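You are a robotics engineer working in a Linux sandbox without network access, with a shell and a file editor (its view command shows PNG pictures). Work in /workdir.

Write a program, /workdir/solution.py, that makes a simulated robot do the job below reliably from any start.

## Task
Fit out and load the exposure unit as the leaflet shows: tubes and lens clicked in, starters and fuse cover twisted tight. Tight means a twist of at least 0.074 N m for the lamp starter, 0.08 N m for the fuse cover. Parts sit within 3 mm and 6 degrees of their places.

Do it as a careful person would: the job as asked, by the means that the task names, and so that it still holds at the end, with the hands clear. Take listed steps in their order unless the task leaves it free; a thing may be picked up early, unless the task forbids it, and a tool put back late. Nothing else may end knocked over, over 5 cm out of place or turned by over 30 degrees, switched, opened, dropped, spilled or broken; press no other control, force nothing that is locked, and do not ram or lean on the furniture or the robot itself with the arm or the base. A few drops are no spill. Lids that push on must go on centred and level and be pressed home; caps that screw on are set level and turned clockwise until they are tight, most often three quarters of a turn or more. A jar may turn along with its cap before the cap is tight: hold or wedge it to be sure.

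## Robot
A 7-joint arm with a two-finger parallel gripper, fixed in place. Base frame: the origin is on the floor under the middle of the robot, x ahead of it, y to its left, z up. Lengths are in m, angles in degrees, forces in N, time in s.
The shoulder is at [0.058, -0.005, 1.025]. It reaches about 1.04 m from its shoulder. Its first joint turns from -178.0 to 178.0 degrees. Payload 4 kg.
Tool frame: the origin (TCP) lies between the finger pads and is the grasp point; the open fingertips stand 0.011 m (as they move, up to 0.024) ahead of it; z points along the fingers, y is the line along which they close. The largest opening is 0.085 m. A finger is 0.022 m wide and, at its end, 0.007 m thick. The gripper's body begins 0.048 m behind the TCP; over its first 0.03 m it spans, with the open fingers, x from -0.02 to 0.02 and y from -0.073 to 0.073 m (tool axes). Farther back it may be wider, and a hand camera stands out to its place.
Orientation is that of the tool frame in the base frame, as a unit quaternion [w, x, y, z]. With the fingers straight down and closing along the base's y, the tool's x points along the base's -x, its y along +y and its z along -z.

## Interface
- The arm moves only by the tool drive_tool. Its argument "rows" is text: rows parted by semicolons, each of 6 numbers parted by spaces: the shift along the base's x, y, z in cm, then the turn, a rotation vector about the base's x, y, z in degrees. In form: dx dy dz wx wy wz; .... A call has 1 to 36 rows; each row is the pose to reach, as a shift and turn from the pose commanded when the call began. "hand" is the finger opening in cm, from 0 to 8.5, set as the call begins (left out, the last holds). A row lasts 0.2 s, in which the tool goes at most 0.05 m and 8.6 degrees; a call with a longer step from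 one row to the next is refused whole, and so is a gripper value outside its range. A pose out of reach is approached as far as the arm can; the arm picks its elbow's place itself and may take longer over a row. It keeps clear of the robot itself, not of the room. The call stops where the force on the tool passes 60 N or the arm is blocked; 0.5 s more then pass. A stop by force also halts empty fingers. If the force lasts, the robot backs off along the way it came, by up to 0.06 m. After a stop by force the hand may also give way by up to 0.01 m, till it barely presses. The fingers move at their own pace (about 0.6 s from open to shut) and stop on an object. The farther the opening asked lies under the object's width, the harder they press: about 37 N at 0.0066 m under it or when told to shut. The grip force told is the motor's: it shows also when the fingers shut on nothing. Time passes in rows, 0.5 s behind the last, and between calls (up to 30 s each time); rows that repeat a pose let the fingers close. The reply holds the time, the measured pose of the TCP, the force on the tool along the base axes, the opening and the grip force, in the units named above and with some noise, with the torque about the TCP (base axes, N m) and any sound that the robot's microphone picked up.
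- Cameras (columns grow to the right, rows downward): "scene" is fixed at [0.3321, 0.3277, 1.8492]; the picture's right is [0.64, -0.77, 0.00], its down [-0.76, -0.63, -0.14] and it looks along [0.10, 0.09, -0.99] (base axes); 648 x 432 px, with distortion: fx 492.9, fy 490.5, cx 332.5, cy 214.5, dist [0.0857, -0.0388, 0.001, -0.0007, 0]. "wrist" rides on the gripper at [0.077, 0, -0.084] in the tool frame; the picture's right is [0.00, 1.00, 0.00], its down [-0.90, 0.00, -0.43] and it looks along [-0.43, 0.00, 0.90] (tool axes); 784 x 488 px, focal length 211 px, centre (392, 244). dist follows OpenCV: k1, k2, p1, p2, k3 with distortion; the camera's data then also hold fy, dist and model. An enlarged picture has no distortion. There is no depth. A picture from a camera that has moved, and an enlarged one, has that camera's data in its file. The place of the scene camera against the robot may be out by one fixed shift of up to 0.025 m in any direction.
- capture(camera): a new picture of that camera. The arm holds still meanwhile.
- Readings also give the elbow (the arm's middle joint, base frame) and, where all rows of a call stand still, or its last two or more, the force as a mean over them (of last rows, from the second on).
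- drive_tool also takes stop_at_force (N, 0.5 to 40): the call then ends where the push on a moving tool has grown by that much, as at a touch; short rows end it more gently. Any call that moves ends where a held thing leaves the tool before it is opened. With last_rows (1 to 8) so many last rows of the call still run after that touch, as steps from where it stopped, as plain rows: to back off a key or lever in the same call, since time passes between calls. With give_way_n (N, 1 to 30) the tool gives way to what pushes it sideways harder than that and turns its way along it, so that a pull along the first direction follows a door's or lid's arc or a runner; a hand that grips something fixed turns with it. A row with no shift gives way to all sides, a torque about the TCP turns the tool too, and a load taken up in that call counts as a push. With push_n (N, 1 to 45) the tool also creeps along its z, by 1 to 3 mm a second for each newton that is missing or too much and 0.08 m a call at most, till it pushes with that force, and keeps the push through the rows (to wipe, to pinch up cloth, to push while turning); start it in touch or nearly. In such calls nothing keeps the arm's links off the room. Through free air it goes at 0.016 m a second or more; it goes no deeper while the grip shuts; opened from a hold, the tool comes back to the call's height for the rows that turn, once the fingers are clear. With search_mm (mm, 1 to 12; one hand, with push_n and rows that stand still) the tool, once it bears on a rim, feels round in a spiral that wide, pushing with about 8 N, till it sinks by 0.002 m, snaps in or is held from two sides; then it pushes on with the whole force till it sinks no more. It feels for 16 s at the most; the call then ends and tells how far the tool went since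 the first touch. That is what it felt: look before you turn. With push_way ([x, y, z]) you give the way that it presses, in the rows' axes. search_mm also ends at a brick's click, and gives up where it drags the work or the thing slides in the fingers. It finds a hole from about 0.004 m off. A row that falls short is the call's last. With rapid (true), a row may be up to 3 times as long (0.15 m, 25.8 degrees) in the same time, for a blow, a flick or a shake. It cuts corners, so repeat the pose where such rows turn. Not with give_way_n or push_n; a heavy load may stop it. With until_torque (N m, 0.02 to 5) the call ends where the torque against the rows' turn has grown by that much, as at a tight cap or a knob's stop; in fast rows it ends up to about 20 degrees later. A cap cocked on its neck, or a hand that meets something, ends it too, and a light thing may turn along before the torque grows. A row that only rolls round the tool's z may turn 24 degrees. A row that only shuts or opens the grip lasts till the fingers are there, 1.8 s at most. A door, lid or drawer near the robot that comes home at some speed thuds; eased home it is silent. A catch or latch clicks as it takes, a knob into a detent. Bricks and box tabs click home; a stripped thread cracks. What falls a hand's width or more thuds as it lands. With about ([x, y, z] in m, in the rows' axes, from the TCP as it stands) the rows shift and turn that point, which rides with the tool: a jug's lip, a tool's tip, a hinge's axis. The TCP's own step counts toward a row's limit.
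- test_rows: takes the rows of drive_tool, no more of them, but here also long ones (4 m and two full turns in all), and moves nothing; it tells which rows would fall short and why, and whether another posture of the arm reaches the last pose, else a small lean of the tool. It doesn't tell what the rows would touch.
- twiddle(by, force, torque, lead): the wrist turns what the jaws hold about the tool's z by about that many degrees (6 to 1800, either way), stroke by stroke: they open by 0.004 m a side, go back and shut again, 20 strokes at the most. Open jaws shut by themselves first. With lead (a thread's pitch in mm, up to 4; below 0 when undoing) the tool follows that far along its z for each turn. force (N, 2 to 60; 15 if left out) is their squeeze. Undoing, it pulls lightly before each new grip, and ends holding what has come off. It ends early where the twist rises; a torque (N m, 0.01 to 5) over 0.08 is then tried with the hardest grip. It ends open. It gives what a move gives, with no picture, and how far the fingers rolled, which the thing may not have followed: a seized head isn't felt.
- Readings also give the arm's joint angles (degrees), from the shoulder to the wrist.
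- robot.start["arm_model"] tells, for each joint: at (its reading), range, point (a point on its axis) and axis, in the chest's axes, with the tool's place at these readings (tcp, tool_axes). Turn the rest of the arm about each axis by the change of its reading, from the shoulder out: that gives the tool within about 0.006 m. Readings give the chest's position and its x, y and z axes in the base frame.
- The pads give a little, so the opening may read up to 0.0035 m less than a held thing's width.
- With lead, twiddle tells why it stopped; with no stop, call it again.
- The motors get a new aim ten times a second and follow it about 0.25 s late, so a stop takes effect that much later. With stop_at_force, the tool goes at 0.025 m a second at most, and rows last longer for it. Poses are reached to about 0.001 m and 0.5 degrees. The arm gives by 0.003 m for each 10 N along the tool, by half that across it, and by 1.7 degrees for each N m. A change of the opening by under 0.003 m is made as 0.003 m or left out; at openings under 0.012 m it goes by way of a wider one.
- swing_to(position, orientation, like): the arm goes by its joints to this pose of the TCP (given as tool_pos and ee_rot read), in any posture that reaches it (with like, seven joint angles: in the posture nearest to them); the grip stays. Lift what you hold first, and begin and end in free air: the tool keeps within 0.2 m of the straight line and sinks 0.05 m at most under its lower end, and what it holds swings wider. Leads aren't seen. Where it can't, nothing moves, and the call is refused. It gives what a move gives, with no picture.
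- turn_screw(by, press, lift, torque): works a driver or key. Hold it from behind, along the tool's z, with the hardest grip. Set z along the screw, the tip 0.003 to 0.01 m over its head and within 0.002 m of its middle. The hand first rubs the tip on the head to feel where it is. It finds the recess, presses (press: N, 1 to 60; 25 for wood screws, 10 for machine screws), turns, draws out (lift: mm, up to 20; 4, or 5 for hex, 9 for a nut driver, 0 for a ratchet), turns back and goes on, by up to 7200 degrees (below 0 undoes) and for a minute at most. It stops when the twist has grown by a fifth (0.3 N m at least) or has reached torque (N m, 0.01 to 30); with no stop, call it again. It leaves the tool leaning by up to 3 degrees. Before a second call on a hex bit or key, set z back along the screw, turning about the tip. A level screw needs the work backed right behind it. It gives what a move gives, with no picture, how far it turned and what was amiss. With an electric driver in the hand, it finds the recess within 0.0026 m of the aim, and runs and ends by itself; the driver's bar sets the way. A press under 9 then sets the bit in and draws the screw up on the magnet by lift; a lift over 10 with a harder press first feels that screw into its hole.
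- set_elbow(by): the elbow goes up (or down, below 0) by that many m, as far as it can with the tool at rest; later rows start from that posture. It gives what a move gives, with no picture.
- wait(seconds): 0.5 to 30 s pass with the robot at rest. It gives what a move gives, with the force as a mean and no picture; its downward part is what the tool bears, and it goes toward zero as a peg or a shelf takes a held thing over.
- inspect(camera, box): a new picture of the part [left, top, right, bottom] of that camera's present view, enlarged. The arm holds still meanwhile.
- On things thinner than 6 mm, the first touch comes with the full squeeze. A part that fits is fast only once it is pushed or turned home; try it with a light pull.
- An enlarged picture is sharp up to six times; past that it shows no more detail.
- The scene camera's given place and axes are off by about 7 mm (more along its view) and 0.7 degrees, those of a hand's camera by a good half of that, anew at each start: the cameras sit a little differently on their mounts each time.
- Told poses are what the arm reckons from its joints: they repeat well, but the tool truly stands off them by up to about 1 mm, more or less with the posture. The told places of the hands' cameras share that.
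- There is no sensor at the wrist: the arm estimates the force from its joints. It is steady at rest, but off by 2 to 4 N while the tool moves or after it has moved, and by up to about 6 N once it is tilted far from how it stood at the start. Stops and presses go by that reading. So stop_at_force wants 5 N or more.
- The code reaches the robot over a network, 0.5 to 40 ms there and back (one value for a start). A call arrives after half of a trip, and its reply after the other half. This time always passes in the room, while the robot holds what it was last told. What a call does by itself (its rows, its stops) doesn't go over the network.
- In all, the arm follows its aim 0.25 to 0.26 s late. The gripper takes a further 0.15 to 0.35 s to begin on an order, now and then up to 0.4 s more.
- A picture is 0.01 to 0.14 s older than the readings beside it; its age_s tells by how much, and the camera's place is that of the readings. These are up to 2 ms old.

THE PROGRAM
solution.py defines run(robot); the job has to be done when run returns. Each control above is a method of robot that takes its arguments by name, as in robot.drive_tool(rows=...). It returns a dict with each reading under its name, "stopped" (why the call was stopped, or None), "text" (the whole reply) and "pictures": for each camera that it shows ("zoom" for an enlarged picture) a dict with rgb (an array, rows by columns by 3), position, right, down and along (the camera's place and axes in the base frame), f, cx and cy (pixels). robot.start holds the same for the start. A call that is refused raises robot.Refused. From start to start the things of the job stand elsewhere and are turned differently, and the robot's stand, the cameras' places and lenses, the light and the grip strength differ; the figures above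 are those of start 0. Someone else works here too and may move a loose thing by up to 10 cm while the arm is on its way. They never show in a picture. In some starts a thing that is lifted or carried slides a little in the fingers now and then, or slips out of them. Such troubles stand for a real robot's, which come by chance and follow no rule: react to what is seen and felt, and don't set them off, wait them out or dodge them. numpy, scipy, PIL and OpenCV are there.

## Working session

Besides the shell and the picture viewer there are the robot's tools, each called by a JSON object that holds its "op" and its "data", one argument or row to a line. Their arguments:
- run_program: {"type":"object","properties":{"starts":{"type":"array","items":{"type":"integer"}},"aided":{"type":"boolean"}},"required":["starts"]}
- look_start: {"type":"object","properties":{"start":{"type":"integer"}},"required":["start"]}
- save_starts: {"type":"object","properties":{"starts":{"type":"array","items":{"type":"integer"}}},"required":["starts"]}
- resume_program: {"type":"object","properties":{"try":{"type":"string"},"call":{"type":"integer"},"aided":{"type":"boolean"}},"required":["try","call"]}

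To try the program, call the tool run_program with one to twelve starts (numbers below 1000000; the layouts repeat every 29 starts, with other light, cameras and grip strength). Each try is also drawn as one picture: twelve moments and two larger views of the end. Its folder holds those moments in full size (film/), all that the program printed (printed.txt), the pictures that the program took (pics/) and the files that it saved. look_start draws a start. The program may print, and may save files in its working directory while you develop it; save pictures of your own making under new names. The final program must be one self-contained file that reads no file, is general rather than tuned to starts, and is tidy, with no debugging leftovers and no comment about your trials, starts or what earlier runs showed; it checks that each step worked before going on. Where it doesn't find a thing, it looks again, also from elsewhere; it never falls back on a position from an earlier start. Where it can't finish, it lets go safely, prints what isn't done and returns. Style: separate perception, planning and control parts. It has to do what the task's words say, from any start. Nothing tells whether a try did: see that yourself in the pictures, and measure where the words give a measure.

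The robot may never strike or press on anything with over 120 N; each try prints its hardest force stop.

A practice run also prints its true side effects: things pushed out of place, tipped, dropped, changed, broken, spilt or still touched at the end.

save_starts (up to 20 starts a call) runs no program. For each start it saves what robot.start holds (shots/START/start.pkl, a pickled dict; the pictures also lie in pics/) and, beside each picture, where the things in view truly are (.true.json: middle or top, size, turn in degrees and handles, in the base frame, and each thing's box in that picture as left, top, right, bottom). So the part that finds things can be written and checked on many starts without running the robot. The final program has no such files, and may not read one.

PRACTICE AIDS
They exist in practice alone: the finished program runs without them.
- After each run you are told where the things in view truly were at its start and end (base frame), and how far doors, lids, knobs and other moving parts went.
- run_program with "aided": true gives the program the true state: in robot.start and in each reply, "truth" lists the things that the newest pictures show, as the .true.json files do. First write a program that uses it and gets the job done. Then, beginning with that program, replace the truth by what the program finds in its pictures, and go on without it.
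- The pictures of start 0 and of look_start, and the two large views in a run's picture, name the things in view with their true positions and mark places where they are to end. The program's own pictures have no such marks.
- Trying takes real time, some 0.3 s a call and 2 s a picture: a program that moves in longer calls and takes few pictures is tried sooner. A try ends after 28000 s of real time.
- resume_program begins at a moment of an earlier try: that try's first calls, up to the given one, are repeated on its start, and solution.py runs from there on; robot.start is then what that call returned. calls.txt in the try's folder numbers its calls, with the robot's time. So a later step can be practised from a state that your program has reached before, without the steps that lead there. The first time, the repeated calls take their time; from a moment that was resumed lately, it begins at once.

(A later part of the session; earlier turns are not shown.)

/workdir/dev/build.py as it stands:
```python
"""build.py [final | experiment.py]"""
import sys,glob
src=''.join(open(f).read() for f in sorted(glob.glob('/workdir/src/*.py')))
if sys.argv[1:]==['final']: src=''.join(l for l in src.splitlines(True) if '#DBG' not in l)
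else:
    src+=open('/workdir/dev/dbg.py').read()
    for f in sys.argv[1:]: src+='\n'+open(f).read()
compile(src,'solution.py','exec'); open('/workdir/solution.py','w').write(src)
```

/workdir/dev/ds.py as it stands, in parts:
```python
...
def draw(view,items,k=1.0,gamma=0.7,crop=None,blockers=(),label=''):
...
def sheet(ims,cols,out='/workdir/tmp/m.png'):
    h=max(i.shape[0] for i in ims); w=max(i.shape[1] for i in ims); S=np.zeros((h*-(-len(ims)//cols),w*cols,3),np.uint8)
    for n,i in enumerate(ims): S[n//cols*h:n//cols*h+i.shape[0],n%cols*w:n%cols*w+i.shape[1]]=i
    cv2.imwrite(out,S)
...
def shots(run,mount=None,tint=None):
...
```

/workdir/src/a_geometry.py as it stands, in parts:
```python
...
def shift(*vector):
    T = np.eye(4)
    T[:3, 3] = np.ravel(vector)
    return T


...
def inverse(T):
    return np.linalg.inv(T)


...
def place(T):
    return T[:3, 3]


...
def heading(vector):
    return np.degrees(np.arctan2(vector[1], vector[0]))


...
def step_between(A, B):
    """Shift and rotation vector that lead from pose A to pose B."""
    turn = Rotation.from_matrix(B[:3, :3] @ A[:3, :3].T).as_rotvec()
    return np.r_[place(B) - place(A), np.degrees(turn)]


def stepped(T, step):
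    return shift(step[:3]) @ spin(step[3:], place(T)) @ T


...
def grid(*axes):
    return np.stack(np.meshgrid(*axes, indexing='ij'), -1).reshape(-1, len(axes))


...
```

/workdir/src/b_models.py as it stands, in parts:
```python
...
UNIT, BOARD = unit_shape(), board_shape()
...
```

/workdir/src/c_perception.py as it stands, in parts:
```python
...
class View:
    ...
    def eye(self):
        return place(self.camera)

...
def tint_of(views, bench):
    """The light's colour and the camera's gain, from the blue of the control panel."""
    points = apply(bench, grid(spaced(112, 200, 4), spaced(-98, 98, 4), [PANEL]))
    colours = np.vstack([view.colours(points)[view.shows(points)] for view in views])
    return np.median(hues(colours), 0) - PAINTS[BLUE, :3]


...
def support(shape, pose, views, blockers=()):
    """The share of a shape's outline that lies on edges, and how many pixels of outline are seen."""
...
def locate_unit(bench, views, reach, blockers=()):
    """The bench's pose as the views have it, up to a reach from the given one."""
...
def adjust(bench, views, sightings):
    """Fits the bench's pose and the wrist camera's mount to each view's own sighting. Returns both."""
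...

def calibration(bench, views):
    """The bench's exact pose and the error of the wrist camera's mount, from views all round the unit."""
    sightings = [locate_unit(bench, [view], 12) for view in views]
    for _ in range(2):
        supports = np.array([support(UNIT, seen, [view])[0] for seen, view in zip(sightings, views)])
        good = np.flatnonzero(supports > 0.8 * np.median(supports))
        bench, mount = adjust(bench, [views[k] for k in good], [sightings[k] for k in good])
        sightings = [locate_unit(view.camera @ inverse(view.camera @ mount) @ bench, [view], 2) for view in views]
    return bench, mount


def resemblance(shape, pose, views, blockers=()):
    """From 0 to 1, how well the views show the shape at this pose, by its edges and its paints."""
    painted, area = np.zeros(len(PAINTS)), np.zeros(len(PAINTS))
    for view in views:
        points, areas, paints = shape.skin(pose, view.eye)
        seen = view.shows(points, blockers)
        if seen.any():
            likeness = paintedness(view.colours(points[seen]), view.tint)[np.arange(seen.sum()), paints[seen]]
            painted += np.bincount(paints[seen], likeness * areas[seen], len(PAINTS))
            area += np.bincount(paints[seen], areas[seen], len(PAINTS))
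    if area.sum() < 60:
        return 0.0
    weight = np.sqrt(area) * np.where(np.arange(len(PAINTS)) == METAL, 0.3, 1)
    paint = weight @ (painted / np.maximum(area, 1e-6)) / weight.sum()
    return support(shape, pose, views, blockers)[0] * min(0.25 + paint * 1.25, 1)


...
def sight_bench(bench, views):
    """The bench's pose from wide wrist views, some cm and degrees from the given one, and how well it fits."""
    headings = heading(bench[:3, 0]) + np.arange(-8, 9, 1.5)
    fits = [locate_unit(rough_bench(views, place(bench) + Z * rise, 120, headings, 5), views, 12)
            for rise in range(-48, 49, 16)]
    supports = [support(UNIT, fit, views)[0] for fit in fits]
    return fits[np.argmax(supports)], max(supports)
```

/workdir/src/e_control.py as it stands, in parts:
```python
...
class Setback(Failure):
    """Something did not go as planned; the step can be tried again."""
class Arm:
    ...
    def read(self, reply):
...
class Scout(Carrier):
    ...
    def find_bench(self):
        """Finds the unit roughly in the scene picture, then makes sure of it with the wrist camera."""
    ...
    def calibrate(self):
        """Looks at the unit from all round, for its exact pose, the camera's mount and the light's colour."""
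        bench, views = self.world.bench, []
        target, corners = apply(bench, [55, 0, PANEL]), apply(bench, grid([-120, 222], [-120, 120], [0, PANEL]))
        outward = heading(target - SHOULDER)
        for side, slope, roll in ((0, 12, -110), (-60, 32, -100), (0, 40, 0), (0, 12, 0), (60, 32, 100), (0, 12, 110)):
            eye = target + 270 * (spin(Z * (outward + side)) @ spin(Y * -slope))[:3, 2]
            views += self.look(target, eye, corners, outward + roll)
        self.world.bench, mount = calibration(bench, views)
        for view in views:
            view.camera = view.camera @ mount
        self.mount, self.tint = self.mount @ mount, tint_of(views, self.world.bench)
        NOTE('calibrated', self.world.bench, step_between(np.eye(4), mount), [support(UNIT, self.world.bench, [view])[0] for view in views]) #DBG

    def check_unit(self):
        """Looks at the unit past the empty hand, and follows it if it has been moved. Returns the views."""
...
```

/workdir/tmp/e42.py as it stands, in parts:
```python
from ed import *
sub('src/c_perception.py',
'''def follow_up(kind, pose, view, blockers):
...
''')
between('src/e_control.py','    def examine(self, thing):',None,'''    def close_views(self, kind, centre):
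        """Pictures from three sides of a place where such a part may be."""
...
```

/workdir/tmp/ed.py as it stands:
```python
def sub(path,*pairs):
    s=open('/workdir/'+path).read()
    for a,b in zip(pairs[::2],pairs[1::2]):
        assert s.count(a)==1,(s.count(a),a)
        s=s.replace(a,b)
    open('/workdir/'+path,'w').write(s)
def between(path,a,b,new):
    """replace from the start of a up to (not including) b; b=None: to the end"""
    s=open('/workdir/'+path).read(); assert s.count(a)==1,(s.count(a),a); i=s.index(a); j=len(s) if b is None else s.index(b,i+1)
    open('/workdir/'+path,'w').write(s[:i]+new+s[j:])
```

```bash
cd /workdir; grep -E "^\*|^ +<tube" runs/030_start135/log.txt | cut -c1-210 | head -120
```

```text
* [4] bench [432.2 520.2 738.1] yaw -44.89 0.54
* [6] calibrated [426.6 514.3 750.3] yaw -45.30 [-5.92  5.25 -1.34  0.2  -0.04  0.4 ] [0.38 0.44 0.3  0.38 0.36 0.41]
* [28] survey 
   <tube [ -33.7 -138.5   19.8] ax [ 1.    0.01 -0.  ] s0.73 >
   <tube [ -33.7 -186.    21. ] ax [ 1.    0.01 -0.02] s0.71 >
   <tube [ 144.4 -184.2    9.9] ax [-1.    0.   -0.06] s0.69 >
   <tube [ 136.2 -138.1   21. ] ax [ 1.    0.   -0.01] s0.67 >
* [28] SEAT lamp tube 0
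* [30] examined <tube [ -33.7 -186.    21. ] ax [ 1.    0.01 -0.02] s0.71 > <tube [ -36.1 -184.4   15.1] ax [-1. -0.  0.] s0.76 > <tube [ -36.  -184.4   15.2] ax [ 1.  0. -0.] s0.75 > 0.79
* [30] move lamp tube cost 0.3 tilt 0->15 goal [-0. 60. 27.] seat grip [19.4  0.   0. ] q7 72->77
* [30] stand-off [ 1.64 -1.67 -0.    0.01  0.01  0.03] 0.28
* [30] SETBACK the lamp tube has moved
* [31] unit checked [-2.78 -4.22  0.02] 0.44 1
* [37] survey 
   <tube [ -34.9 -133.8   22.3] ax [ 1.    0.   -0.01] s0.88 >
   <tube [ -34.7 -180.6   21.6] ax [-1.    0.    0.01] s0.90 >
   <tube [ 143.3 -179.3    9.9] ax [-1.    0.   -0.06] s0.69 >
   <tube [ 135.1 -133.2   21. ] ax [ 1.    0.   -0.01] s0.67 >
* [38] examined <tube [ -34.7 -180.6   21.6] ax [-1.    0.    0.01] s0.90 > <tube [ -37.4 -179.5   15. ] ax [ 1. -0.  0.] s0.77 > <tube [ -37.3 -179.5   15.1] ax [-1. -0. -0.] s0.77 > 0.80
* [39] move lamp tube cost 0.3 tilt 0->15 goal [-0. 60. 26.] seat grip [19.4  0.   0. ] q7 -108->77
* [39] stand-off [ 2.02 -0.32  0.02  0.02  0.02  0.14] 0.58
* [39] in hand [-10.55  -1.1   13.95   0.45 -10.75   1.08] 0.57 <tube [10.6 62.1 70. ] ax [ 0.98 -0.07  0.17] s1.00 >
* [39] unit [-5.86 -3.86 -0.04] 0.54
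* [39] seat [-5.85 -3.9  -0.  ]
* [39] in hand [-0.37 -0.5  -0.23  0.2  -0.35  0.18] 0.60 <tube [ 0.5 60.  83. ] ax [ 1.   -0.01 -0.  ] s1.00 >
* [40] unit [-0.83  1.97  0.16] 0.67
* [40] seat [-0.94  2.11  0.  ]
* [40] in hand [-0.04 -0.03 -0.03 -0.    0.75  0.05] 0.59 <tube [ 0.6 59.5 58.3] ax [ 1.    0.   -0.02] s1.00 >
* [40] seat [-0.88  1.27  0.  ]
* [40] felt -5.24 [-0.39 -0.59 -5.25  0.28  0.49  0.11]
* [41] examined <tube [ 0.4 59.  16.7] ax [ 1.    0.   -0.01] s0.77 > <tube [-14.   57.5  32.3] ax [ 0.98  0.08 -0.16] s0.77 > <tube [-2.9 58.5 30.6] ax [ 0.99  0.08 -0.15] s0.76 > 0.83
* [42] examined <tube [-14.   57.5  32.3] ax [ 0.98  0.08 -0.16] s0.77 > <tube [-2.9 58.4 29.9] ax [ 0.99  0.08 -0.15] s0.78 > <tube [-2.9 58.4 29.9] ax [ 0.99  0.08 -0.15] s0.79 > 0.83
* [42] move lamp tube cost 0.5 tilt 17->15 goal [ 0. 60. 27.] seat grip [19.4  0.   0. ] q7 -83->76
* [42] stand-off [-1.18  1.75  0.02  0.01  0.02 -0.03] 0.59
* [42] in hand [ -5.5   -1.24  12.52   0.55 -14.92   1.68] 0.58 <tube [ 5.7 62.1 71.3] ax [-0.97  0.1  -0.24] s1.00 >
* [42] unit [-0.9   0.02  0.  ] 0.62
* [43] seat [-0.9   0.02 -0.  ]
* [43] in hand [-0.15  0.02 -0.1  -0.02 -0.38  0.07] 0.58 <tube [ 0.3 59.8 83.4] ax [-1.  0.  0.] s1.00 >
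* [43] unit [ 1.33 -0.04 -0.06] 0.69
* [43] seat [ 1.38 -0.09  0.  ]
* [43] in hand [-0.55  0.05 -0.37 -0.05 -1.26  0.24] 0.56 <tube [ 0.7 59.9 58.7] ax [-1.    0.01 -0.02] s1.00 >
* [43] seat [ 0.64 -0.58  0.  ]
* [43] felt 12.10 [ 1.47  0.08 12.08  0.05 -0.02  0.15]
* [43] searched -6.38
* [45] examined <tube [-1.5 69.2 19.9] ax [-1.   -0.01 -0.01] s0.79 > <tube [-7.2 72.6 23.8] ax [-1.   -0.   -0.03] s0.55 > <tube [-0.3 71.6 14.7] ax [-1.   -0.01 -0.  ] s0.40 > 0.62
* [48] examined <tube [-7.2 72.6 23.8] ax [-1.   -0.   -0.03] s0.55 > <tube [-2.3 72.5 32. ] ax [-1.  0. -0.] s0.74 > 0.83
* [48] None
* [48] rolling None False
* [48] SETBACK there is no way to take the lamp tube
* [49] unit checked [ 9.38  6.84 -0.11] 0.58 1
* [49] survey 
   <tube [ -34.  -139.2   20.7] ax [1.   0.   0.01] s0.84 >
   <tube [-1.7 60.1 36.5] ax [-1.   -0.    0.01] s0.84 >
   <tube [ 144.7 -184.9    9.9] ax [-1.    0.   -0.06] s0.69 >
   <tube [ 136.5 -138.8   21. ] ax [ 1.    0.   -0.01] s0.67 >
* [51] examined <tube [-1.7 60.1 36.5] ax [-1.   -0.    0.01] s0.84 > <tube [-4.9 60.8 29.5] ax [-1.  0. -0.] s0.69 > <tube [-3.9 60.8 29.6] ax [-1. -0. -0.] s0.68 > 0.83
* [51] move lamp tube cost 0.5 tilt 15->15 goal [ 0. 60. 26.] seat grip [19.4  0.   0. ] q7 76->77
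* [52] stand-off [-0.12 -0.08  0.01 -0.05 -0.05  0.86] 0.25
* [52] SETBACK the lamp tube has moved
* [52] unit checked [-2.01 -4.16  0.02] 0.49 1
* [52] survey 
   <tube [ -35.6 -134.8   20.7] ax [1.   0.   0.01] s0.84 >
   <tube [-3.  64.8 35.6] ax [-1.  0. -0.] s0.85 >
   <tube [ 143.1 -180.6    9.9] ax [-1.    0.   -0.06] s0.69 >
   <tube [ 135.  -134.5   21. ] ax [ 1.    0.   -0.01] s0.67 >
* [54] examined <tube [-3.  64.8 35.6] ax [-1.  0. -0.] s0.85 > <tube [-6.5 65.  29.7] ax [-1.  0.  0.] s0.66 > <tube [-5.3 65.  29.9] ax [-1.  0. -0.] s0.68 > 0.85
* [55] move lamp tube cost 1.1 tilt 22->15 goal [ 0. 60. 26.] seat grip [19.4  0.   0. ] q7 -108->77
* [55] stand-off [ 2.05 -0.33  0.02  0.01  0.01 -0.03] 0.63
* [55] in hand [ 5.15 -2.34  3.67  0.45  4.61 -0.47] 0.53 <tube [-5.3 58.7 79.2] ax [-1.   -0.03  0.08] s1.00 >
* [55] unit [-9.31 -2.66  0.16] 0.57
* [55] seat [-9.44 -2.54 -0.  ]
* [55] in hand [-0.42 -0.41 -0.24  0.07 -0.27 -0.38] 0.66 <tube [-0.2 60.3 83.4] ax [1.   0.01 0.01] s1.00 >
* [55] unit [10.45 -2.59 -0.54] 0.49
* [55] seat [10.86 -2.95 -0.  ]
* [56] in hand [-1.07 -0.28 -2.88  0.12 -1.69  0.45] 0.69 <tube [-0.9 59.6 60.8] ax [ 1.    0.   -0.03] s1.00 >
* [56] seat [10.84 -2.9   0.  ]
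* [56] felt 11.91 [ 0.96  5.52 11.79  0.4  -0.78  0.56]
* [56] searched 2.19
* [56] confirm <tube [-2.  59.7 26.5] ax [1.   0.03 0.  ] s0.41 > 0.71
* [57] examined <tube [-4.2 69.8 28.8] ax [ 1.    0.01 -0.  ] s0.68 > <tube [-10.9  67.7  29.6] ax [1.   0.   0.01] s0.65 > <tube [-10.8  67.5  29.8] ax [1.   0.01 0.01] s0.63 > 0.81
* [59] examined <tube [-10.9  67.7  29.6] ax [1.   0.   0.01] s0.65 > <tube [-6.1 68.3 27.7] ax [ 1.    0.01 -0.02] s0.55 > <tube [-10.   67.5  29.8] ax [ 1.    0.01 -0.  ] s0.62 > 0.82
* [59] move lamp tube cost 2.1 tilt 35->24 goal [-0. 60. 26.] seat grip [20.4  0.   7.7] q7 21->51
* [59] stand-off [ 0.95  1.65  0.06  0.02  0.01 -0.21] 0.56
* [60] in hand [ 3.   -0.6  10.58  0.21 20.72 -0.14] 0.29 <tube [-0.2 62.1 73.7] ax [-0.94 -0.09  0.34] s1.00 >
* [60] unit [-9.85 -5.8   2.21] 0.26
* [60] seat [-11.48  -4.17  -0.  ]
* [60] in hand [-0.78 -0.75 16.12  0.32 13.08 -0.44] 0.41 <tube [ 6.7 63.1 44.4] ax [-0.97 -0.07  0.21] s1.00 >
* [60] SETBACK the lamp tube sits askew in the fingers
* [61] unit checked [-2.14 -2.01  1.13] 0.48 1
* [61] survey 
   <tube [ -43.3 -115.8   20.7] ax [ 1.   -0.05  0.01] s0.84 >
   <tube [ 2.  65.7 34.9] ax [-1.   -0.01  0.01] s0.85 >
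   <tube [ 132.9 -170.8    9.9] ax [-1.    0.05 -0.06] s0.69 >
   <tube [ 127.1 -124.3   21.1] ax [ 1.   -0.05 -0.01] s0.67 >
* [62] examined <tube [ 2.  65.7 34.9] ax [-1.   -0.01  0.01] s0.85 > <tube [-2.8 66.7 27.9] ax [ 1.  0. -0.] s0.77 > <tube [-2.8 66.7 28. ] ax [-1. -0.  0.] s0.77 > 0.79
* [62] move lamp tube cost 1.7 tilt 22->15 goal [-0. 60. 27.] seat grip [19.4  0.   0. ] q7 76->-99
* [63] stand-off [ 2.7  -1.36  0.   -0.   -0.    0.2 ] 0.32
* [63] SETBACK the lamp tube has moved
* [63] unit checked [1.91 0.65 0.08] 0.57 1
* [64] survey 
   <tube [ -44.  -117.4   20.9] ax [ 1.   -0.05 -0.01] s0.82 >
   <tube [ 1.  64.1 34.9] ax [ 1.    0.01 -0.02] s0.85 >
   <tube [ 131.6 -172.8    9.9] ax [-1.    0.06 -0.06] s0.69 >
   <tube [ 124.8 -126.3   21.3] ax [ 1.   -0.05  0.01] s0.86 >
* [66] examined <tube [ 1.  64.1 34.9] ax [ 1.    0.01 -0.02] s0.85 > <tube [-2.7 64.9 28.3] ax [1.   0.   0.04] s0.81 > <tube [-2.  64.9 28.1] ax [1.   0.   0.01] s0.82 > 0.82
* [66] move lamp tube cost 1.2 tilt 22->15 goal [-0. 60. 26.] seat grip [19.4  0.   0. ] q7 -104->-98
* [66] stand-off [-0.7   2.95  0.01  0.03  0.03 -0.32] 0.51
* [66] in hand [-4.69 -0.98 13.84  0.37 -3.67  0.4 ] 0.51 <tube [-4.4 64.3 70.4] ax [ 1.    0.01 -0.07] s1.00 >
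* [67] unit [ 0.56 -8.44 -0.06] 0.46
* [67] seat [ 0.64 -8.46 -0.  ]
* [67] in hand [-0.65 -0.15 -0.41  0.05 -0.48  0.1 ] 0.52 <tube [-0.7 60.2 83.8] ax [ 1.   -0.   -0.02] s1.00 >
* [67] unit [0.97 2.17 0.23] 0.48
* [67] seat [0.77 2.31 0.  ]
* [67] in hand [-1.55 -0.18 -0.99  0.06 -6.44  0.7 ] 0.53 <tube [-1.4 60.1 59.2] ax [ 0.99 -0.   -0.12] s1.00 >
* [67] seat [0.48 1.99 0.  ]
* [67] in hand [ 0.18 -0.08  0.13  0.03  0.26  0.04] 0.58 <tube [-0.3 59.9 83. ] ax [-1.  0.  0.] s1.00 >
* [67] unit [-8.77  0.51  0.18] 0.65
* [67] seat [-8.61  0.95  0.  ]
* [68] in hand [-0.04  0.2  -0.03 -0.08 -1.26  0.14] 0.57 <tube [ 0.3 60.4 58.3] ax [-1.    0.01 -0.02] s1.00 >
* [68] seat [-8.95  0.11 -0.  ]
```

```bash
cd /workdir/dev; export OMP_NUM_THREADS=1 OPENBLAS_NUM_THREADS=1; for f in ../runs/02[0148]_*/log.txt ../runs/030_*/log.txt; do echo $(basename $(dirname $f)) $(grep -m1 " bench " $f | awk '{print $NF}') $(grep -m1 calibrated $f | cut -d' ' -f4-); done | cut -c1-150; cat > t23.py <<'E'
from ds import *
V=shots('030_start135'); vs=V[2:8]; bench=vs[0].e['bench']; print(place(bench),heading(bench[:3,0]))
s=[locate_unit(bench,[v],12) for v in vs]
for a,v in zip(s,vs): print(step_between(bench,a),support(UNIT,a,[v]),v.grain)
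sheet([draw(v,[(UNIT,a)],0.8) for a,v in zip(s,vs)],3)
E
python t23.py
```

```text
020_start1 0.60 [497.9 514.4 751. ] yaw -44.83 [-2.31 -0.35 6.27 0.03 -0.03 0.28] [0.73 0.77 0.72 0.81 0.84 0.82]
020_start14 0.65 [392.7 408. 751.3] yaw -45.14 [ 3.04 1.79 -4.65 -0.44 0.34 0.03] [0.79 0.83 0.8 0.87 0.84 0.85]
020_start19 0.53 [427.9 514. 751.2] yaw -45.06 [-1.75 -0.5 -5.19 0.28 0.16 -0.22] [0.73 0.76 0.72 0.77 0.81 0.75]
020_start2 0.54 [498.2 443.8 751. ] yaw -44.86 [ 6.98 -0.36 6.1 -0.17 0.14 -0.32] [0.7 0.72 0.7 0.78 0.84 0.77]
020_start4 0.62 [499. 443.3 750.7] yaw -45.16 [4.79 2.49 0.8 0.24 0.12 0.11] [0.76 0.76 0.79 0.85 0.82 0.81]
020_start6 0.54 [534.5 479.2 750.6] yaw -45.14 [ 1.7 1.08 -2.54 -0.15 -0.15 0. ] [0.64 0.67 0.65 0.72 0.74 0.68]
020_start7 0.53 [463.8 407.5 751.3] yaw -45.05 [-0.69 -2.97 0.98 0.24 0.17 -0.13] [0.74 0.73 0.77 0.79 0.8 0.76]
020_start8 0.62 [428.2 372.5 751.1] yaw -45.16 [ 1.89 -0.36 -2.83 -0.39 0.31 0.39] [0.72 0.76 0.83 0.84 0.82 0.79]
021_start13 0.64 [604.8 409.1 750.6] yaw -45.08 [-0.18 0.61 -4.06 0.32 -0.33 0.62] [0.77 0.76 0.79 0.78 0.86 0.82]
021_start16 0.63 [429.2 442.9 750.5] yaw -45.22 [ 1.53 1.16 -1.87 -0.23 -0.21 0.41] [0.75 0.81 0.78 0.83 0.84 0.83]
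021_start17 0.59 [715.6 61.6 750.8] yaw -89.90 [ 4.09 -2.94 0.29 -0.13 0.16 -0.14] [0.74 0.74 0.74 0.8 0.8 0.79]
021_start2 0.56 [498.2 443.8 751.2] yaw -44.88 [ 6.65 -0.39 5.87 -0.18 0.19 -0.29] [0.7 0.77 0.7 0.78 0.79 0.8 ]
021_start21 0.55 [666.4 61.1 751.6] yaw -89.98 [-3.29 0.53 -4.81 -0.01 -0.04 -0.56] [0.62 0.65 0.64 0.73 0.77 0.71]
021_start23 0.60 [427.8 443.4 751.3] yaw -45.01 [ 1.14 1.96 -7.11 -0.47 0.19 0.31] [0.8 0.82 0.78 0.83 0.86 0.83]
021_start25 0.55 [462.3 478.7 751.3] yaw -44.97 [-1.51 2.87 3.21 -0.3 0.33 -0.02] [0.74 0.79 0.64 0.83 0.79 0.77]
021_start27 0.65 [499.1 372.6 750.7] yaw -45.25 [ 0.15 0.49 4.61 0.26 -0.1 -0.16] [0.72 0.77 0.73 0.78 0.81 0.81]
021_start28 0.68 [462.7 478.7 750.6] yaw -44.89 [-2.69 1.91 1.57 0.02 0.25 0.2 ] [0.77 0.82 0.78 0.85 0.86 0.85]
021_start3 0.54 [463.4 478.7 750.7] yaw -45.08 [ 4.09 -0.59 -8.01 0.53 -0.13 -0.05] [0.7 0.74 0.78 0.8 0.79 0.76]
024_start10 0.64 [498.9 302.2 751.6] yaw -45.09 [ 2.39 -3.2 0.75 -0.03 -0.13 0.77] [0.67 0.72 0.65 0.75 0.83 0.8 ]
024_start13 0.64 [604.7 409.1 750.6] yaw -45.08 [-0.2 0.55 -4.12 0.32 -0.33 0.62] [0.77 0.74 0.82 0.8 0.85 0.82]
024_start15 0.51 [428.8 442.4 750.8] yaw -45.24 [ 3.99 -6.06 -4.77 0.2 -0.17 -0.04] [0.74 0.72 0.77 0.82 0.82 0.79]
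024_start17 0.58 [715.5 61.6 750.9] yaw -89.92 [ 4.08 -2.87 0.2 -0.12 0.16 -0.12] [0.75 0.72 0.75 0.81 0.82 0.8 ]
024_start18 0.71 [568.8 372.4 750.8] yaw -44.85 [-0.62 -0.33 -2.33 -0.02 -0.06 0.31] [0.7 0.76 0.85 0.81 0.88 0.82]
024_start20 0.58 [498.5 442.8 750.7] yaw -45.07 [ 1.09 -2.07 8.13 -0.14 0.21 -0.21] [0.77 0.82 0.78 0.85 0.84 0.81]
024_start22 0.62 [616.2 -37.9 751.4] yaw -89.83 [-1.54 1.79 -2.74 -0.17 -0.32 -0.16] [0.72 0.67 0.7 0.76 0.85 0.79]
024_start24 0.57 [463.9 408.6 750.5] yaw -45.20 [ 0.84 -0.12 2. -0.04 0.11 0.31] [0.68 0.72 0.73 0.77 0.77 0.72]
024_start26 0.57 [499.4 301.7 750.6] yaw -45.04 [-3.69 -0.46 -4.6 0. 0.05 0.14] [0.63 0.7 0.6 0.66 0.77 0.74]
024_start9 0.66 [566.4 -88.9 751. ] yaw -90.15 [ 0.91 0.77 4.04 0.12 -0.02 0.33] [0.65 0.68 0.69 0.74 0.82 0.68]
028_start116 0.61 [534.7 549.2 751.5] yaw -45.33 [ 0.12 1.46 5.16 0.27 -0.36 -0. ] [0.77 0.77 0.57 0.76 0.83 0.84]
028_start117 0.57 [498.6 514.1 750.7] yaw -45.07 [-0.96 -2.81 -2.49 -0.23 0.02 0.27] [0.67 0.72 0.68 0.72 0.77 0.73]
028_start118 0.60 [498.5 443.4 751. ] yaw -44.90 [ 0.9 -2.79 2.67 0.16 -0.05 0.03] [0.72 0.75 0.77 0.77 0.83 0.8 ]
028_start119 0.49 [464.5 478.8 751.6] yaw -45.05 [-0.38 1.34 10.99 0.2 0.06 0.24] [0.72 0.73 0.74 0.74 0.7 0.78]
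028_start121 0.62 [498.9 513.8 750.8] yaw -44.94 [-2.4 -4.45 -2.76 -0.16 0.33 -0.04] [0.74 0.78 0.83 0.85 0.86 0.8 ]
028_start122 0.70 [533.8 478.6 750.4] yaw -45.03 [ 1.79 -4.36 4.53 -0.25 -0.02 -0.13] [0.79 0.83 0.88 0.81 0.86 0.81]
028_start128 0.70 [ 407.7 -533.9 750.9] yaw -134.93 [ 4.22 1.09 -3.23 -0.2 0. -0.28] [0.69 0.77 0.85 0.77 0.85 0.82]
028_start129 0.72 [605.1 408.8 750.8] yaw -45.26 [-0.29 -1.06 -0.02 -0.11 0.01 0.26] [0.67 0.71 0.75 0.75 0.79 0.75]
028_start131 0.57 [427. 442.8 750.8] yaw -44.91 [-0.24 -1.72 -3.99 0.1 -0.18 0.3 ] [0.72 0.73 0.68 0.84 0.73 0.81]
028_start133 0.58 [715.6 61.3 750.9] yaw -89.86 [-1.8 -0.53 -4.51 0.26 0.19 -0.42] [0.65 0.72 0.73 0.82 0.8 0.74]
030_start120 0.59 [498.3 443.6 751.3] yaw -45.08 [ 1.05 1.09 9.44 0.3 -0.03 0.64] [0.78 0.8 0.78 0.86 0.83 0.83]
030_start123 0.65 [463.3 408.9 750.7] yaw -45.13 [-3.94 0.07 -6.17 -0.39 -0.42 0.59] [0.69 0.75 0.76 0.81 0.8 0.78]
030_start124 0.61 [427.2 372.2 750.7] yaw -45.04 [ 0.24 1.54 2.73 -0.02 -0.05 0.13] [0.74 0.75 0.77 0.8 0.82 0.78]
030_start125 0.60 [565.8 -88.9 750.9] yaw -90.00 [ 1.93 -0.63 -5.81 0.05 0.23 -0.25] [0.64 0.71 0.76 0.82 0.88 0.72]
030_start126 0.66 [498.8 302.9 751.3] yaw -45.06 [-5.98 -2.01 -4.63 0.01 0.1 0.13] [0.73 0.75 0.75 0.74 0.87 0.85]
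030_start127 0.55 [497.1 372.3 751. ] yaw -44.86 [-0.01 5.08 0.32 -0.1 -0.44 0.08] [0.64 0.67 0.69 0.71 0.77 0.68]
030_start130 0.65 [393. 408.1 750.8] yaw -45.07 [ 0.63 3.14 3.34 0.33 -0.55 0.77] [0.7 0.73 0.77 0.81 0.78 0.79]
030_start132 0.62 [427.6 443.4 750.9] yaw -44.98 [-2.45 3.7 -8.56 0.04 -0.36 -0.13] [0.73 0.78 0.78 0.8 0.84 0.83]
030_start134 0.57 [568.7 372.1 751.4] yaw -44.99 [-1.7 1.12 2.21 -0.3 0.03 -0.49] [0.63 0.71 0.76 0.76 0.79 0.76]
030_start135 0.54 [426.6 514.3 750.3] yaw -45.30 [-5.92 5.25 -1.34 0.2 -0.04 0.4 ] [0.38 0.44 0.3 0.38 0.36 0.41]
030_start145 0.57 [533.6 549.4 750.8] yaw -44.95 [-3.9 -4.69 -7.2 0.4 0.13 0.03] [0.8 0.82 0.78 0.82 0.91 0.84]
030_start158 0.60 [604.9 408.2 751.3] yaw -45.12 [-0.57 -3.17 3.01 0.24 0.01 -0.17] [0.68 0.69 0.79 0.76 0.79 0.73]
[432.24 520.18 738.11] -44.886610235852594
[ -9.29 -11.56   7.87  -0.09  -0.36   0.03] (np.float64(0.501348986899578), np.float64(6662.61620530648)) 0.014655763283371925
[ -6.28 -11.78  12.34  -0.03   0.23   0.02] (np.float64(0.5629882592227106), np.float64(6319.630933164274)) 0.014138461090624332
[ 0.88 -5.39  9.54 -0.18  0.37 -0.04] (np.float64(0.4890437638523259), np.float64(8492.010961658601)) 0.011231694370508194
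[ 0.44 -6.89  9.94 -0.04  0.13  0.05] (np.float64(0.4875955246669195), np.float64(8842.114391820736)) 0.010288335382938385
[-11.76  -2.38  10.16   0.1   -0.28   0.01] (np.float64(0.5320413682840721), np.float64(5316.432920296973)) 0.013924960047006607
[-4.7   0.08  5.35  0.08 -0.06  0.01] (np.float64(0.55884563222086), np.float64(5585.235228044142)) 0.011197829619050026
```

View /workdir/tmp/m.png

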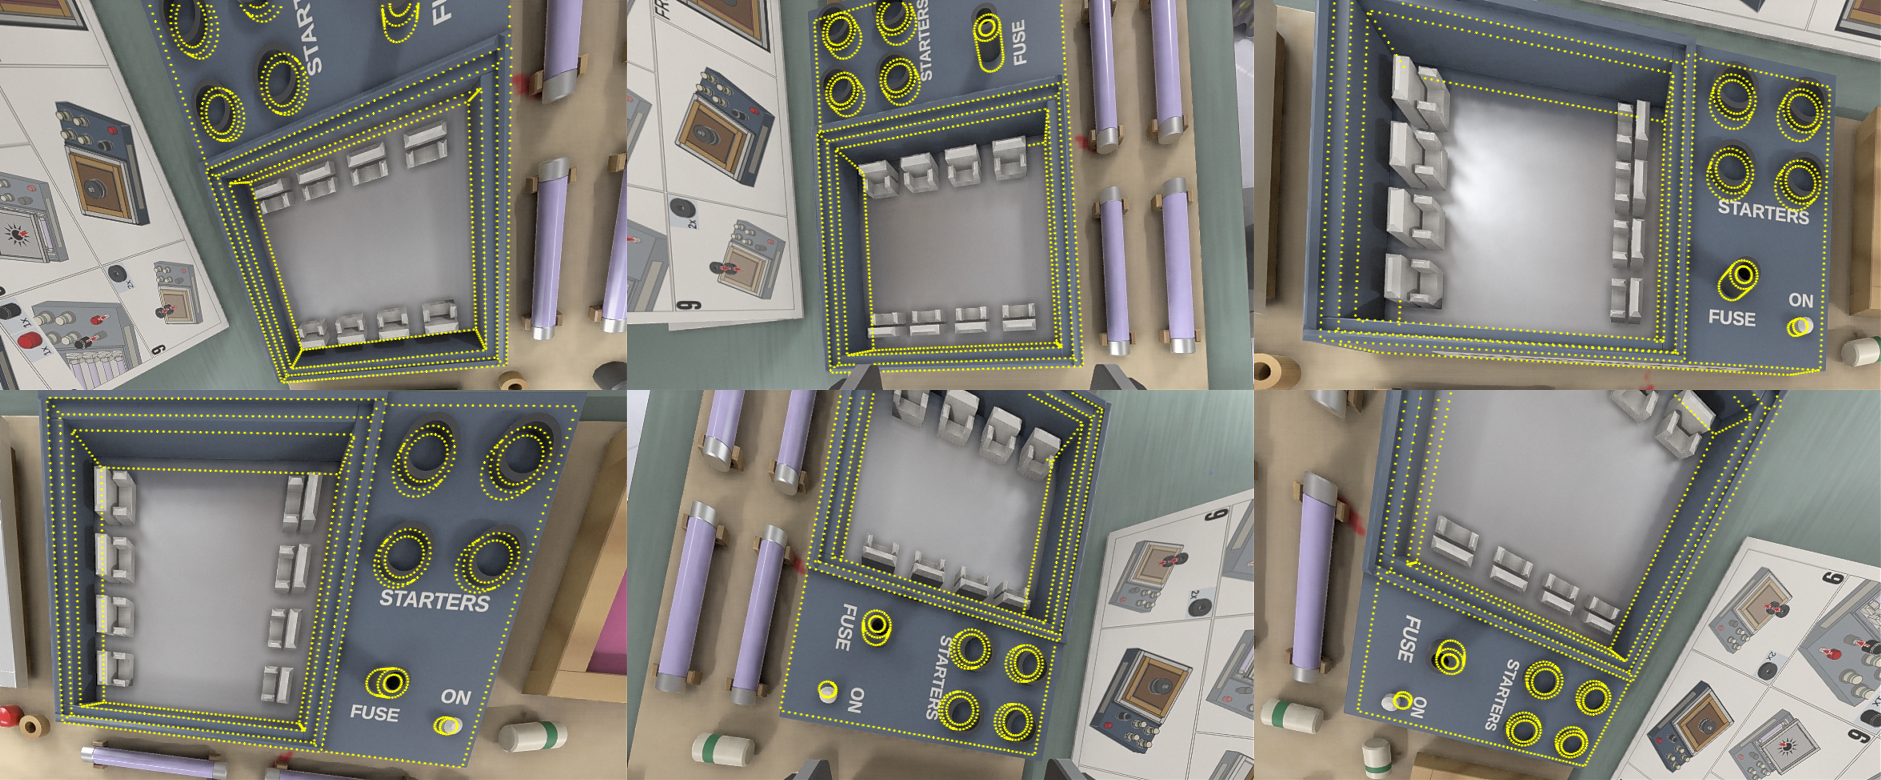

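```bash
cd /workdir/tmp; cat > e45.py <<'E'
from ed import *
between('src/c_perception.py','def calibration(bench, views):','def resemblance(','''def calibration(bench, views):
    """The bench's exact pose, the error of the wrist camera's mount and how well they fit views all round the unit."""
    starts = [shift(offset) @ bench for offset in [0 * Z, *grid(*[[-13, 13]] * 3)]]
    sightings = [max((locate_unit(start, [view], 12) for start in starts), key=lambda fit: support(UNIT, fit, [view]))
                 for view in views]
    for _ in range(2):
        supports = np.array([support(UNIT, seen, [view])[0] for seen, view in zip(sightings, views)])
        good = np.flatnonzero(supports >= 0.8 * np.median(supports))
        bench, mount = adjust(bench, [views[k] for k in good], [sightings[k] for k in good])
        expected = [view.camera @ inverse(view.camera @ mount) @ bench for view in views]
        sightings = [locate_unit(pose, [view], 2) for pose, view in zip(expected, views)]
    return bench, mount, np.median([support(UNIT, pose, [view])[0] for pose, view in zip(expected, views)])


''')
sub('src/e_control.py',
'''        self.world.bench, mount = calibration(bench, views)
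''','''        if len(views) < 4:
            raise Setback('the unit cannot be looked at from all round')
        self.world.bench, mount, fit = calibration(bench, views)
        if fit < 0.52:
            self.find_bench()
            raise Setback('the pictures of the unit do not agree')
''')
E
python e45.py; cd ../dev; export OMP_NUM_THREADS=1 OPENBLAS_NUM_THREADS=1; cat > t24.py <<'E'
"""calibration under extra mount errors"""
from ds import *
rng=np.random.default_rng(int(sys.argv[2])); sig=float(sys.argv[3])
for run in sorted(glob.glob('/workdir/runs/'+sys.argv[1])):
    run=os.path.basename(run); V=shots(run); good=V.log[9]; B,M=good['bench'],good['mount']
    err=rng.normal(size=6)*np.r_[[sig]*3,[sig/12]*3]
    # the told camera is off the calibrated one by err
    W=shots(run,mount=M@stepped(np.eye(4),err)) if sig else V
    t=time.process_time(); b,fit=sight_bench(V.log[0]['bench'],W[0:2]); b2,m,f2=calibration(b,W[2:8])
    print(run,'err',err[:3].round(),'first %.2f'%fit,step_between(B,b)[[0,1,2,5]].round(1),'| cal %.2f'%f2,step_between(B,b2)[[0,1,2,5]].round(1),step_between(np.eye(4),(stepped(np.eye(4),err) if sig else np.eye(4))@m).round(1),'%.0fs'%(time.process_time()-t),flush=True)
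E
python t24.py 030_start135 0 0; (python t24.py '028_*' 1 8 > ../tmp/o1.txt &  python t24.py '030_start1[24]*' 2 10 > ../tmp/o2.txt; wait); cat ../tmp/o1.txt ../tmp/o2.txt
```

```text
030_start135 err [ 0. -0.  0.] first 0.54 [  5.7   5.9 -12.2   0.4] | cal 0.81 [ 0.8 -0.8  1.7  0.3] [-2.6  4.1  5.5  0.1 -0.   0.1] 10s
028_start116 err [3. 7. 3.] first 0.49 [13.9  0.2  7.9  0.3] | cal 0.79 [ 0.  -0.1 -0.1  0.1] [ 0.  -0.   0.1  0.   0.  -0.1] 10s
028_start117 err [-4.  5.  3.] first 0.48 [-0.7 -3.7 -3.8 -0.4] | cal 0.72 [ 0.  0. -0. -0.] [-0.  0.  0.  0. -0.  0.] 10s
028_start118 err [-6. -1. -4.] first 0.55 [-11.1  -0.6   2.9   0.2] | cal 0.77 [-0.  0.  0.  0.] [ 0.  0. -0.  0.  0. -0.] 10s
028_start119 err [-6. -2.  0.] first 0.57 [ 0.2  0.6  1.8 -0.1] | cal 0.72 [ 0.   0.1 -0.1 -0.1] [-0.1 -0.   0.1  0.  -0.   0.1] 10s
028_start121 err [-22. -15.  -1.] first 0.44 [-12.7 -11.7 -22.4  -0.1] | cal 0.30 [-3.7  4.2  5.9 -1. ] [-6.6 -7.8 -8.1 -0.1 -0.1  1.1] 9s
028_start122 err [17. -9. -3.] first 0.46 [13.9 22.2 11.9 -0.8] | cal 0.82 [ 0.  -0.   0.   0.1] [ 0.1  0.  -0.   0.   0.  -0.1] 10s
028_start128 err [ -4. -13.   1.] first 0.62 [  2.9 -15.7  -3.8  -0.2] | cal 0.80 [-0.  0.  0.  0.] [ 0.  0. -0.  0.  0. -0.] 10s
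028_start129 err [-1. -8. -1.] first 0.61 [-3.   8.3 -0.2  0.4] | cal 0.75 [ 0.  0. -0. -0.] [-0. -0.  0. -0. -0.  0.] 10s
028_start131 err [5. 7. 3.] first 0.48 [10.1  1.8  8.7  0.6] | cal 0.73 [-0. -0.  0.  0.] [ 0.  0. -0.  0. -0. -0.] 9s
028_start133 err [ 7. -9.  7.] first 0.55 [  2.5   7.5 -10.1  -0. ] | cal 0.71 [ 0.2 -0.1 -0.2 -0.2] [-0.1 -0.2 -0.  -0.  -0.1  0.2] 10s
030_start120 err [ 2. -5. -4.] first 0.44 [13.6 -5.4  8.2 -0.2] | cal 0.82 [ 0.1  0.2 -0.1 -0.2] [-0.1 -0.   0.2  0.  -0.1  0.2] 10s
030_start123 err [-3.  8.  3.] first 0.46 [  2.8 -10.8   3.5  -0.2] | cal 0.77 [ 0.   0.1  0.  -0. ] [-0.  0.  0.  0. -0.  0.] 9s
030_start124 err [-3. -8.  5.] first 0.58 [ -0.2  -2.4 -11.4   0.8] | cal 0.77 [ 0.   0.  -0.1  0. ] [-0.  -0.   0.1 -0.   0.  -0. ] 10s
030_start125 err [ 1. -9.  8.] first 0.55 [  7.5   0.8 -14.8  -0.1] | cal 0.74 [ 0.  0. -0.  0.] [ 0. -0.  0. -0.  0. -0.] 10s
030_start126 err [-10.   8.  21.] first 0.46 [-16.2 -10.  -44.9   0.5] | cal 0.75 [ 0.   0.  -0.1 -0. ] [-0.  -0.   0.1 -0.  -0.   0. ] 9s
030_start127 err [ 8.  1. 11.] first 0.59 [10.3  5.2 -8.9 -0.2] | cal 0.69 [ 0.  -0.  -0.1 -0. ] [-0.  -0.1  0.  -0.  -0.   0. ] 10s
030_start145 err [ -2.   9. -11.] first 0.56 [ 0.9  0.  19.3 -1.1] | cal 0.82 [-0.  -0.   0.1 -0. ] [-0.   0.  -0.1 -0.  -0.   0. ] 10s
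```

```bash
cd /workdir/tmp; cat > e46.py <<'E'
from ed import *
sub('src/e_control.py',
'''        if fit < 0.52:
            self.find_bench()
            raise Setback('the pictures of the unit do not agree')
''','',
'''        self.mount, self.tint = self.mount @ mount, tint_of(views, self.world.bench)
''','''        self.mount, self.tint = self.mount @ mount, tint_of(views, self.world.bench)
        if fit < 0.52:
            raise Setback('the pictures of the unit do not agree')
''')
E
python e46.py; cd ../dev; export OMP_NUM_THREADS=1 OPENBLAS_NUM_THREADS=1; python - <<'E'
s=open('t24.py').read()
s=s.replace("    print(run,","""    for k in range(2):
        if f2<0.52:
            print('   again after %.2f'%f2); W=shots(run,mount=M@stepped(np.eye(4),err)@m); b2,m2,f2=calibration(b2,W[2:8]); m=m@m2
    print(run,""")
open('t24.py','w').write(s)
E
(python t24.py '028_*' 1 12 > ../tmp/o1.txt &  python t24.py '030_start1[24]*' 5 13 > ../tmp/o2.txt; wait); cat ../tmp/o1.txt ../tmp/o2.txt
```

```text
028_start116 err [ 4. 10.  4.] first 0.44 [ 25.6  -8.2 -20.1   0.2] | cal 0.78 [ 0.  -0.  -0.1  0. ] [ 0.  -0.   0.1  0.   0.  -0. ] 10s
028_start117 err [-6.  7.  4.] first 0.48 [ 4.8 -6.8  0.5 -0.4] | cal 0.72 [ 0.  0. -0. -0.] [-0.  0.  0.  0. -0.  0.] 10s
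028_start118 err [-9. -2. -6.] first 0.55 [-12.6  -4.5   0.4   0.1] | cal 0.77 [-0.  0.  0.  0.] [-0.  0. -0.  0.  0. -0.] 10s
028_start119 err [-9. -3.  0.] first 0.55 [ 2.5  2.8 -0.6 -0.6] | cal 0.72 [ 0.   0.1 -0.1 -0.1] [-0.1 -0.   0.1  0.  -0.   0.1] 10s
   again after 0.24
028_start121 err [-33. -23.  -2.] first 0.39 [-41.5   0.8   5.4  -0.1] | cal 0.82 [-0.  -0.1 -0.   0.1] [ 0.   0.   0.   0.   0.  -0.1] 16s
   again after 0.25
028_start122 err [ 25. -13.  -5.] first 0.45 [ -4.   39.3 -19.6  -0.1] | cal 0.82 [-0. -0.  0.  0.] [ 0.  0. -0.  0.  0. -0.] 16s
028_start128 err [ -6. -20.   2.] first 0.62 [  4.1 -23.5  -5.   -0.3] | cal 0.80 [ 0. -0.  0.  0.] [ 0.  0.  0.  0. -0. -0.] 9s
028_start129 err [ -1. -11.  -1.] first 0.53 [-4.5 11.8  0.2  0.6] | cal 0.75 [ 0.  0. -0.  0.] [-0. -0.  0. -0.  0. -0.] 10s
028_start131 err [ 7. 11.  4.] first 0.48 [15.7  3.1  9.4  0.9] | cal 0.72 [ 0.  0.  0. -0.] [ 0.   0.1  0.   0.  -0.   0. ] 9s
028_start133 err [ 11. -13.  11.] first 0.50 [  4.   11.1 -16.6   0.1] | cal 0.74 [ 0.   0.  -0.1  0. ] [ 0.  -0.   0.1 -0.  -0.  -0. ] 10s
030_start120 err [-10. -17.  -3.] first 0.44 [-9.4 18.5  3.3  0.2] | cal 0.82 [ 0.   0.1 -0.1 -0. ] [-0.  -0.   0.1  0.  -0.   0. ] 10s
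030_start123 err [ -7. -10.  10.] first 0.42 [-15.4  16.3  -4.3   1.2] | cal 0.77 [ 0.  0. -0.  0.] [-0. -0.  0.  0.  0. -0.] 10s
   again after 0.31
   again after 0.18
030_start124 err [-12.  21.   3.] first 0.39 [18.2 25.9 22.   0.7] | cal 0.17 [  6.   19.  -23.8  -0. ] [-6.7 14.2 27.4  0.2  0.3  0.2] 21s
030_start125 err [-8. -6. -9.] first 0.48 [-1.5 15.  12.9  0.2] | cal 0.74 [-0.  -0.   0.2  0. ] [ 0.   0.  -0.2  0.   0.  -0. ] 9s
030_start126 err [  5.  11. -21.] first 0.64 [ -1.7 -11.5  20.1  -0.4] | cal 0.75 [-0.  -0.   0.2  0. ] [ 0.   0.  -0.2 -0.   0.  -0. ] 9s
030_start127 err [-17.   0.  -0.] first 0.49 [-25.9  -7.4  -4.    0.4] | cal 0.68 [ 0.  0. -0. -0.] [-0. -0. -0. -0. -0.  0.] 9s
030_start145 err [-14. -18.   3.] first 0.53 [-9.   0.5 -5.7  0.4] | cal 0.82 [ 0.  0. -0. -0.] [-0. -0.  0. -0.  0.  0.] 9s
```

```bash
cd /workdir; ls; ls src dev; wc -l src/*.py; python dev/build.py; awk 'length>120' solution.py | head; wc -l solution.py
```

```text
dev
pics
runs
shots
solution.py
src
start0
tmp
dev:
L
ba.py
build.py
dbg.py
ds.py
fake.py
fitdim.py
lib0.py
lib1.py
meas.py
mkres.py
p1.py
p2.py
p3.py
p4.py
p5.py
p6.py
p7.py
r5.sh
t1.py
t10.py
t11.py
t12.py
t13.py
t14.py
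t15.py
t16.py
t17.py
t18.py
t2.py
t20.py
t21.py
t22.py
t23.py
t24.py
t3.py
t4.py
t5.py
t6.py
t7.py
t8.py
t9.py
u1.py
u2.py
u3.py
u4.py
u5.py
u6.py
u7.py
u8.py
v.py
x1.py
x2.py
xr.py

src:
a_geometry.py
b_models.py
c_perception.py
d_planning.py
e_control.py
f_handling.py
   269 src/a_geometry.py
   176 src/b_models.py
   521 src/c_perception.py
   529 src/d_planning.py
   328 src/e_control.py
   324 src/f_handling.py
  2147 total
        NOTE('calibrated', self.world.bench, step_between(np.eye(4), mount), [support(UNIT, self.world.bench, [view])[0] for view in views]) #DBG
        NOTE('unit checked', step_between(old, world.bench)[[0, 1, 5]], support(UNIT, world.bench, views, world.parts())[0], len(fits)) #DBG
            NOTE('stack', Thing(thing.kind, thing.pose, support(thing.kind.shape, thing.pose, views, blockers)[0]), thing.seat.miss(world.bench, thing.pose)) #DBG
        NOTE('in hand', step_between(inverse(self.grip), inverse(self.arm.tool) @ pose), score, Thing(thing.kind, pose)) #DBG
            NOTE('unit', step_between(old, world.bench)[[0, 1, 5]], support(UNIT, world.bench, [view], world.parts())[0]) #DBG
_KN={'lamp tube':TUBE,'lamp starter':STARTER,'cartridge fuse':FUSE,'pilot lens':LENS,'fuse cover':COVER,'glass top':GLASS,'coated screen':SCREEN,'pressure pad':PAD,'ring weight':RING}
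    extra=[l for l in reply['text'].split('\n') if l.split(':')[0] not in ('t','tool_pos','ee_rot','wrist_force','wrist_torque','gripper_width','gripper_force','joint angles','elbow','chest position','chest axes',"joints allow a turn about the tool's z of",'mean force','stops so far')]
    _p('      #%d t%.0f'%(_S['call']-1,reply['t']),place(_b(arm.tool)).round(1),'F',arm.force.round(1),'T',arm.torque.round(3).tolist(),'w%.1f g%.0f'%(arm.opening,reply['gripper_force']),np.round(reply['joint angles']).astype(int),*extra)
    _S['shots'].append(dict(call=_S['call']-1,tool=w.arm.tool,opening=w.arm.opening,mount=w.mount,tint=w.tint,bench=w.world and w.world.bench,truth=_S['truth'],
        things=[(t.kind.name,t.pose,bool(t.seat),t is w.held) for t in (w.world.things if w.world else [])],grip=w.grip))
2199 solution.py
```

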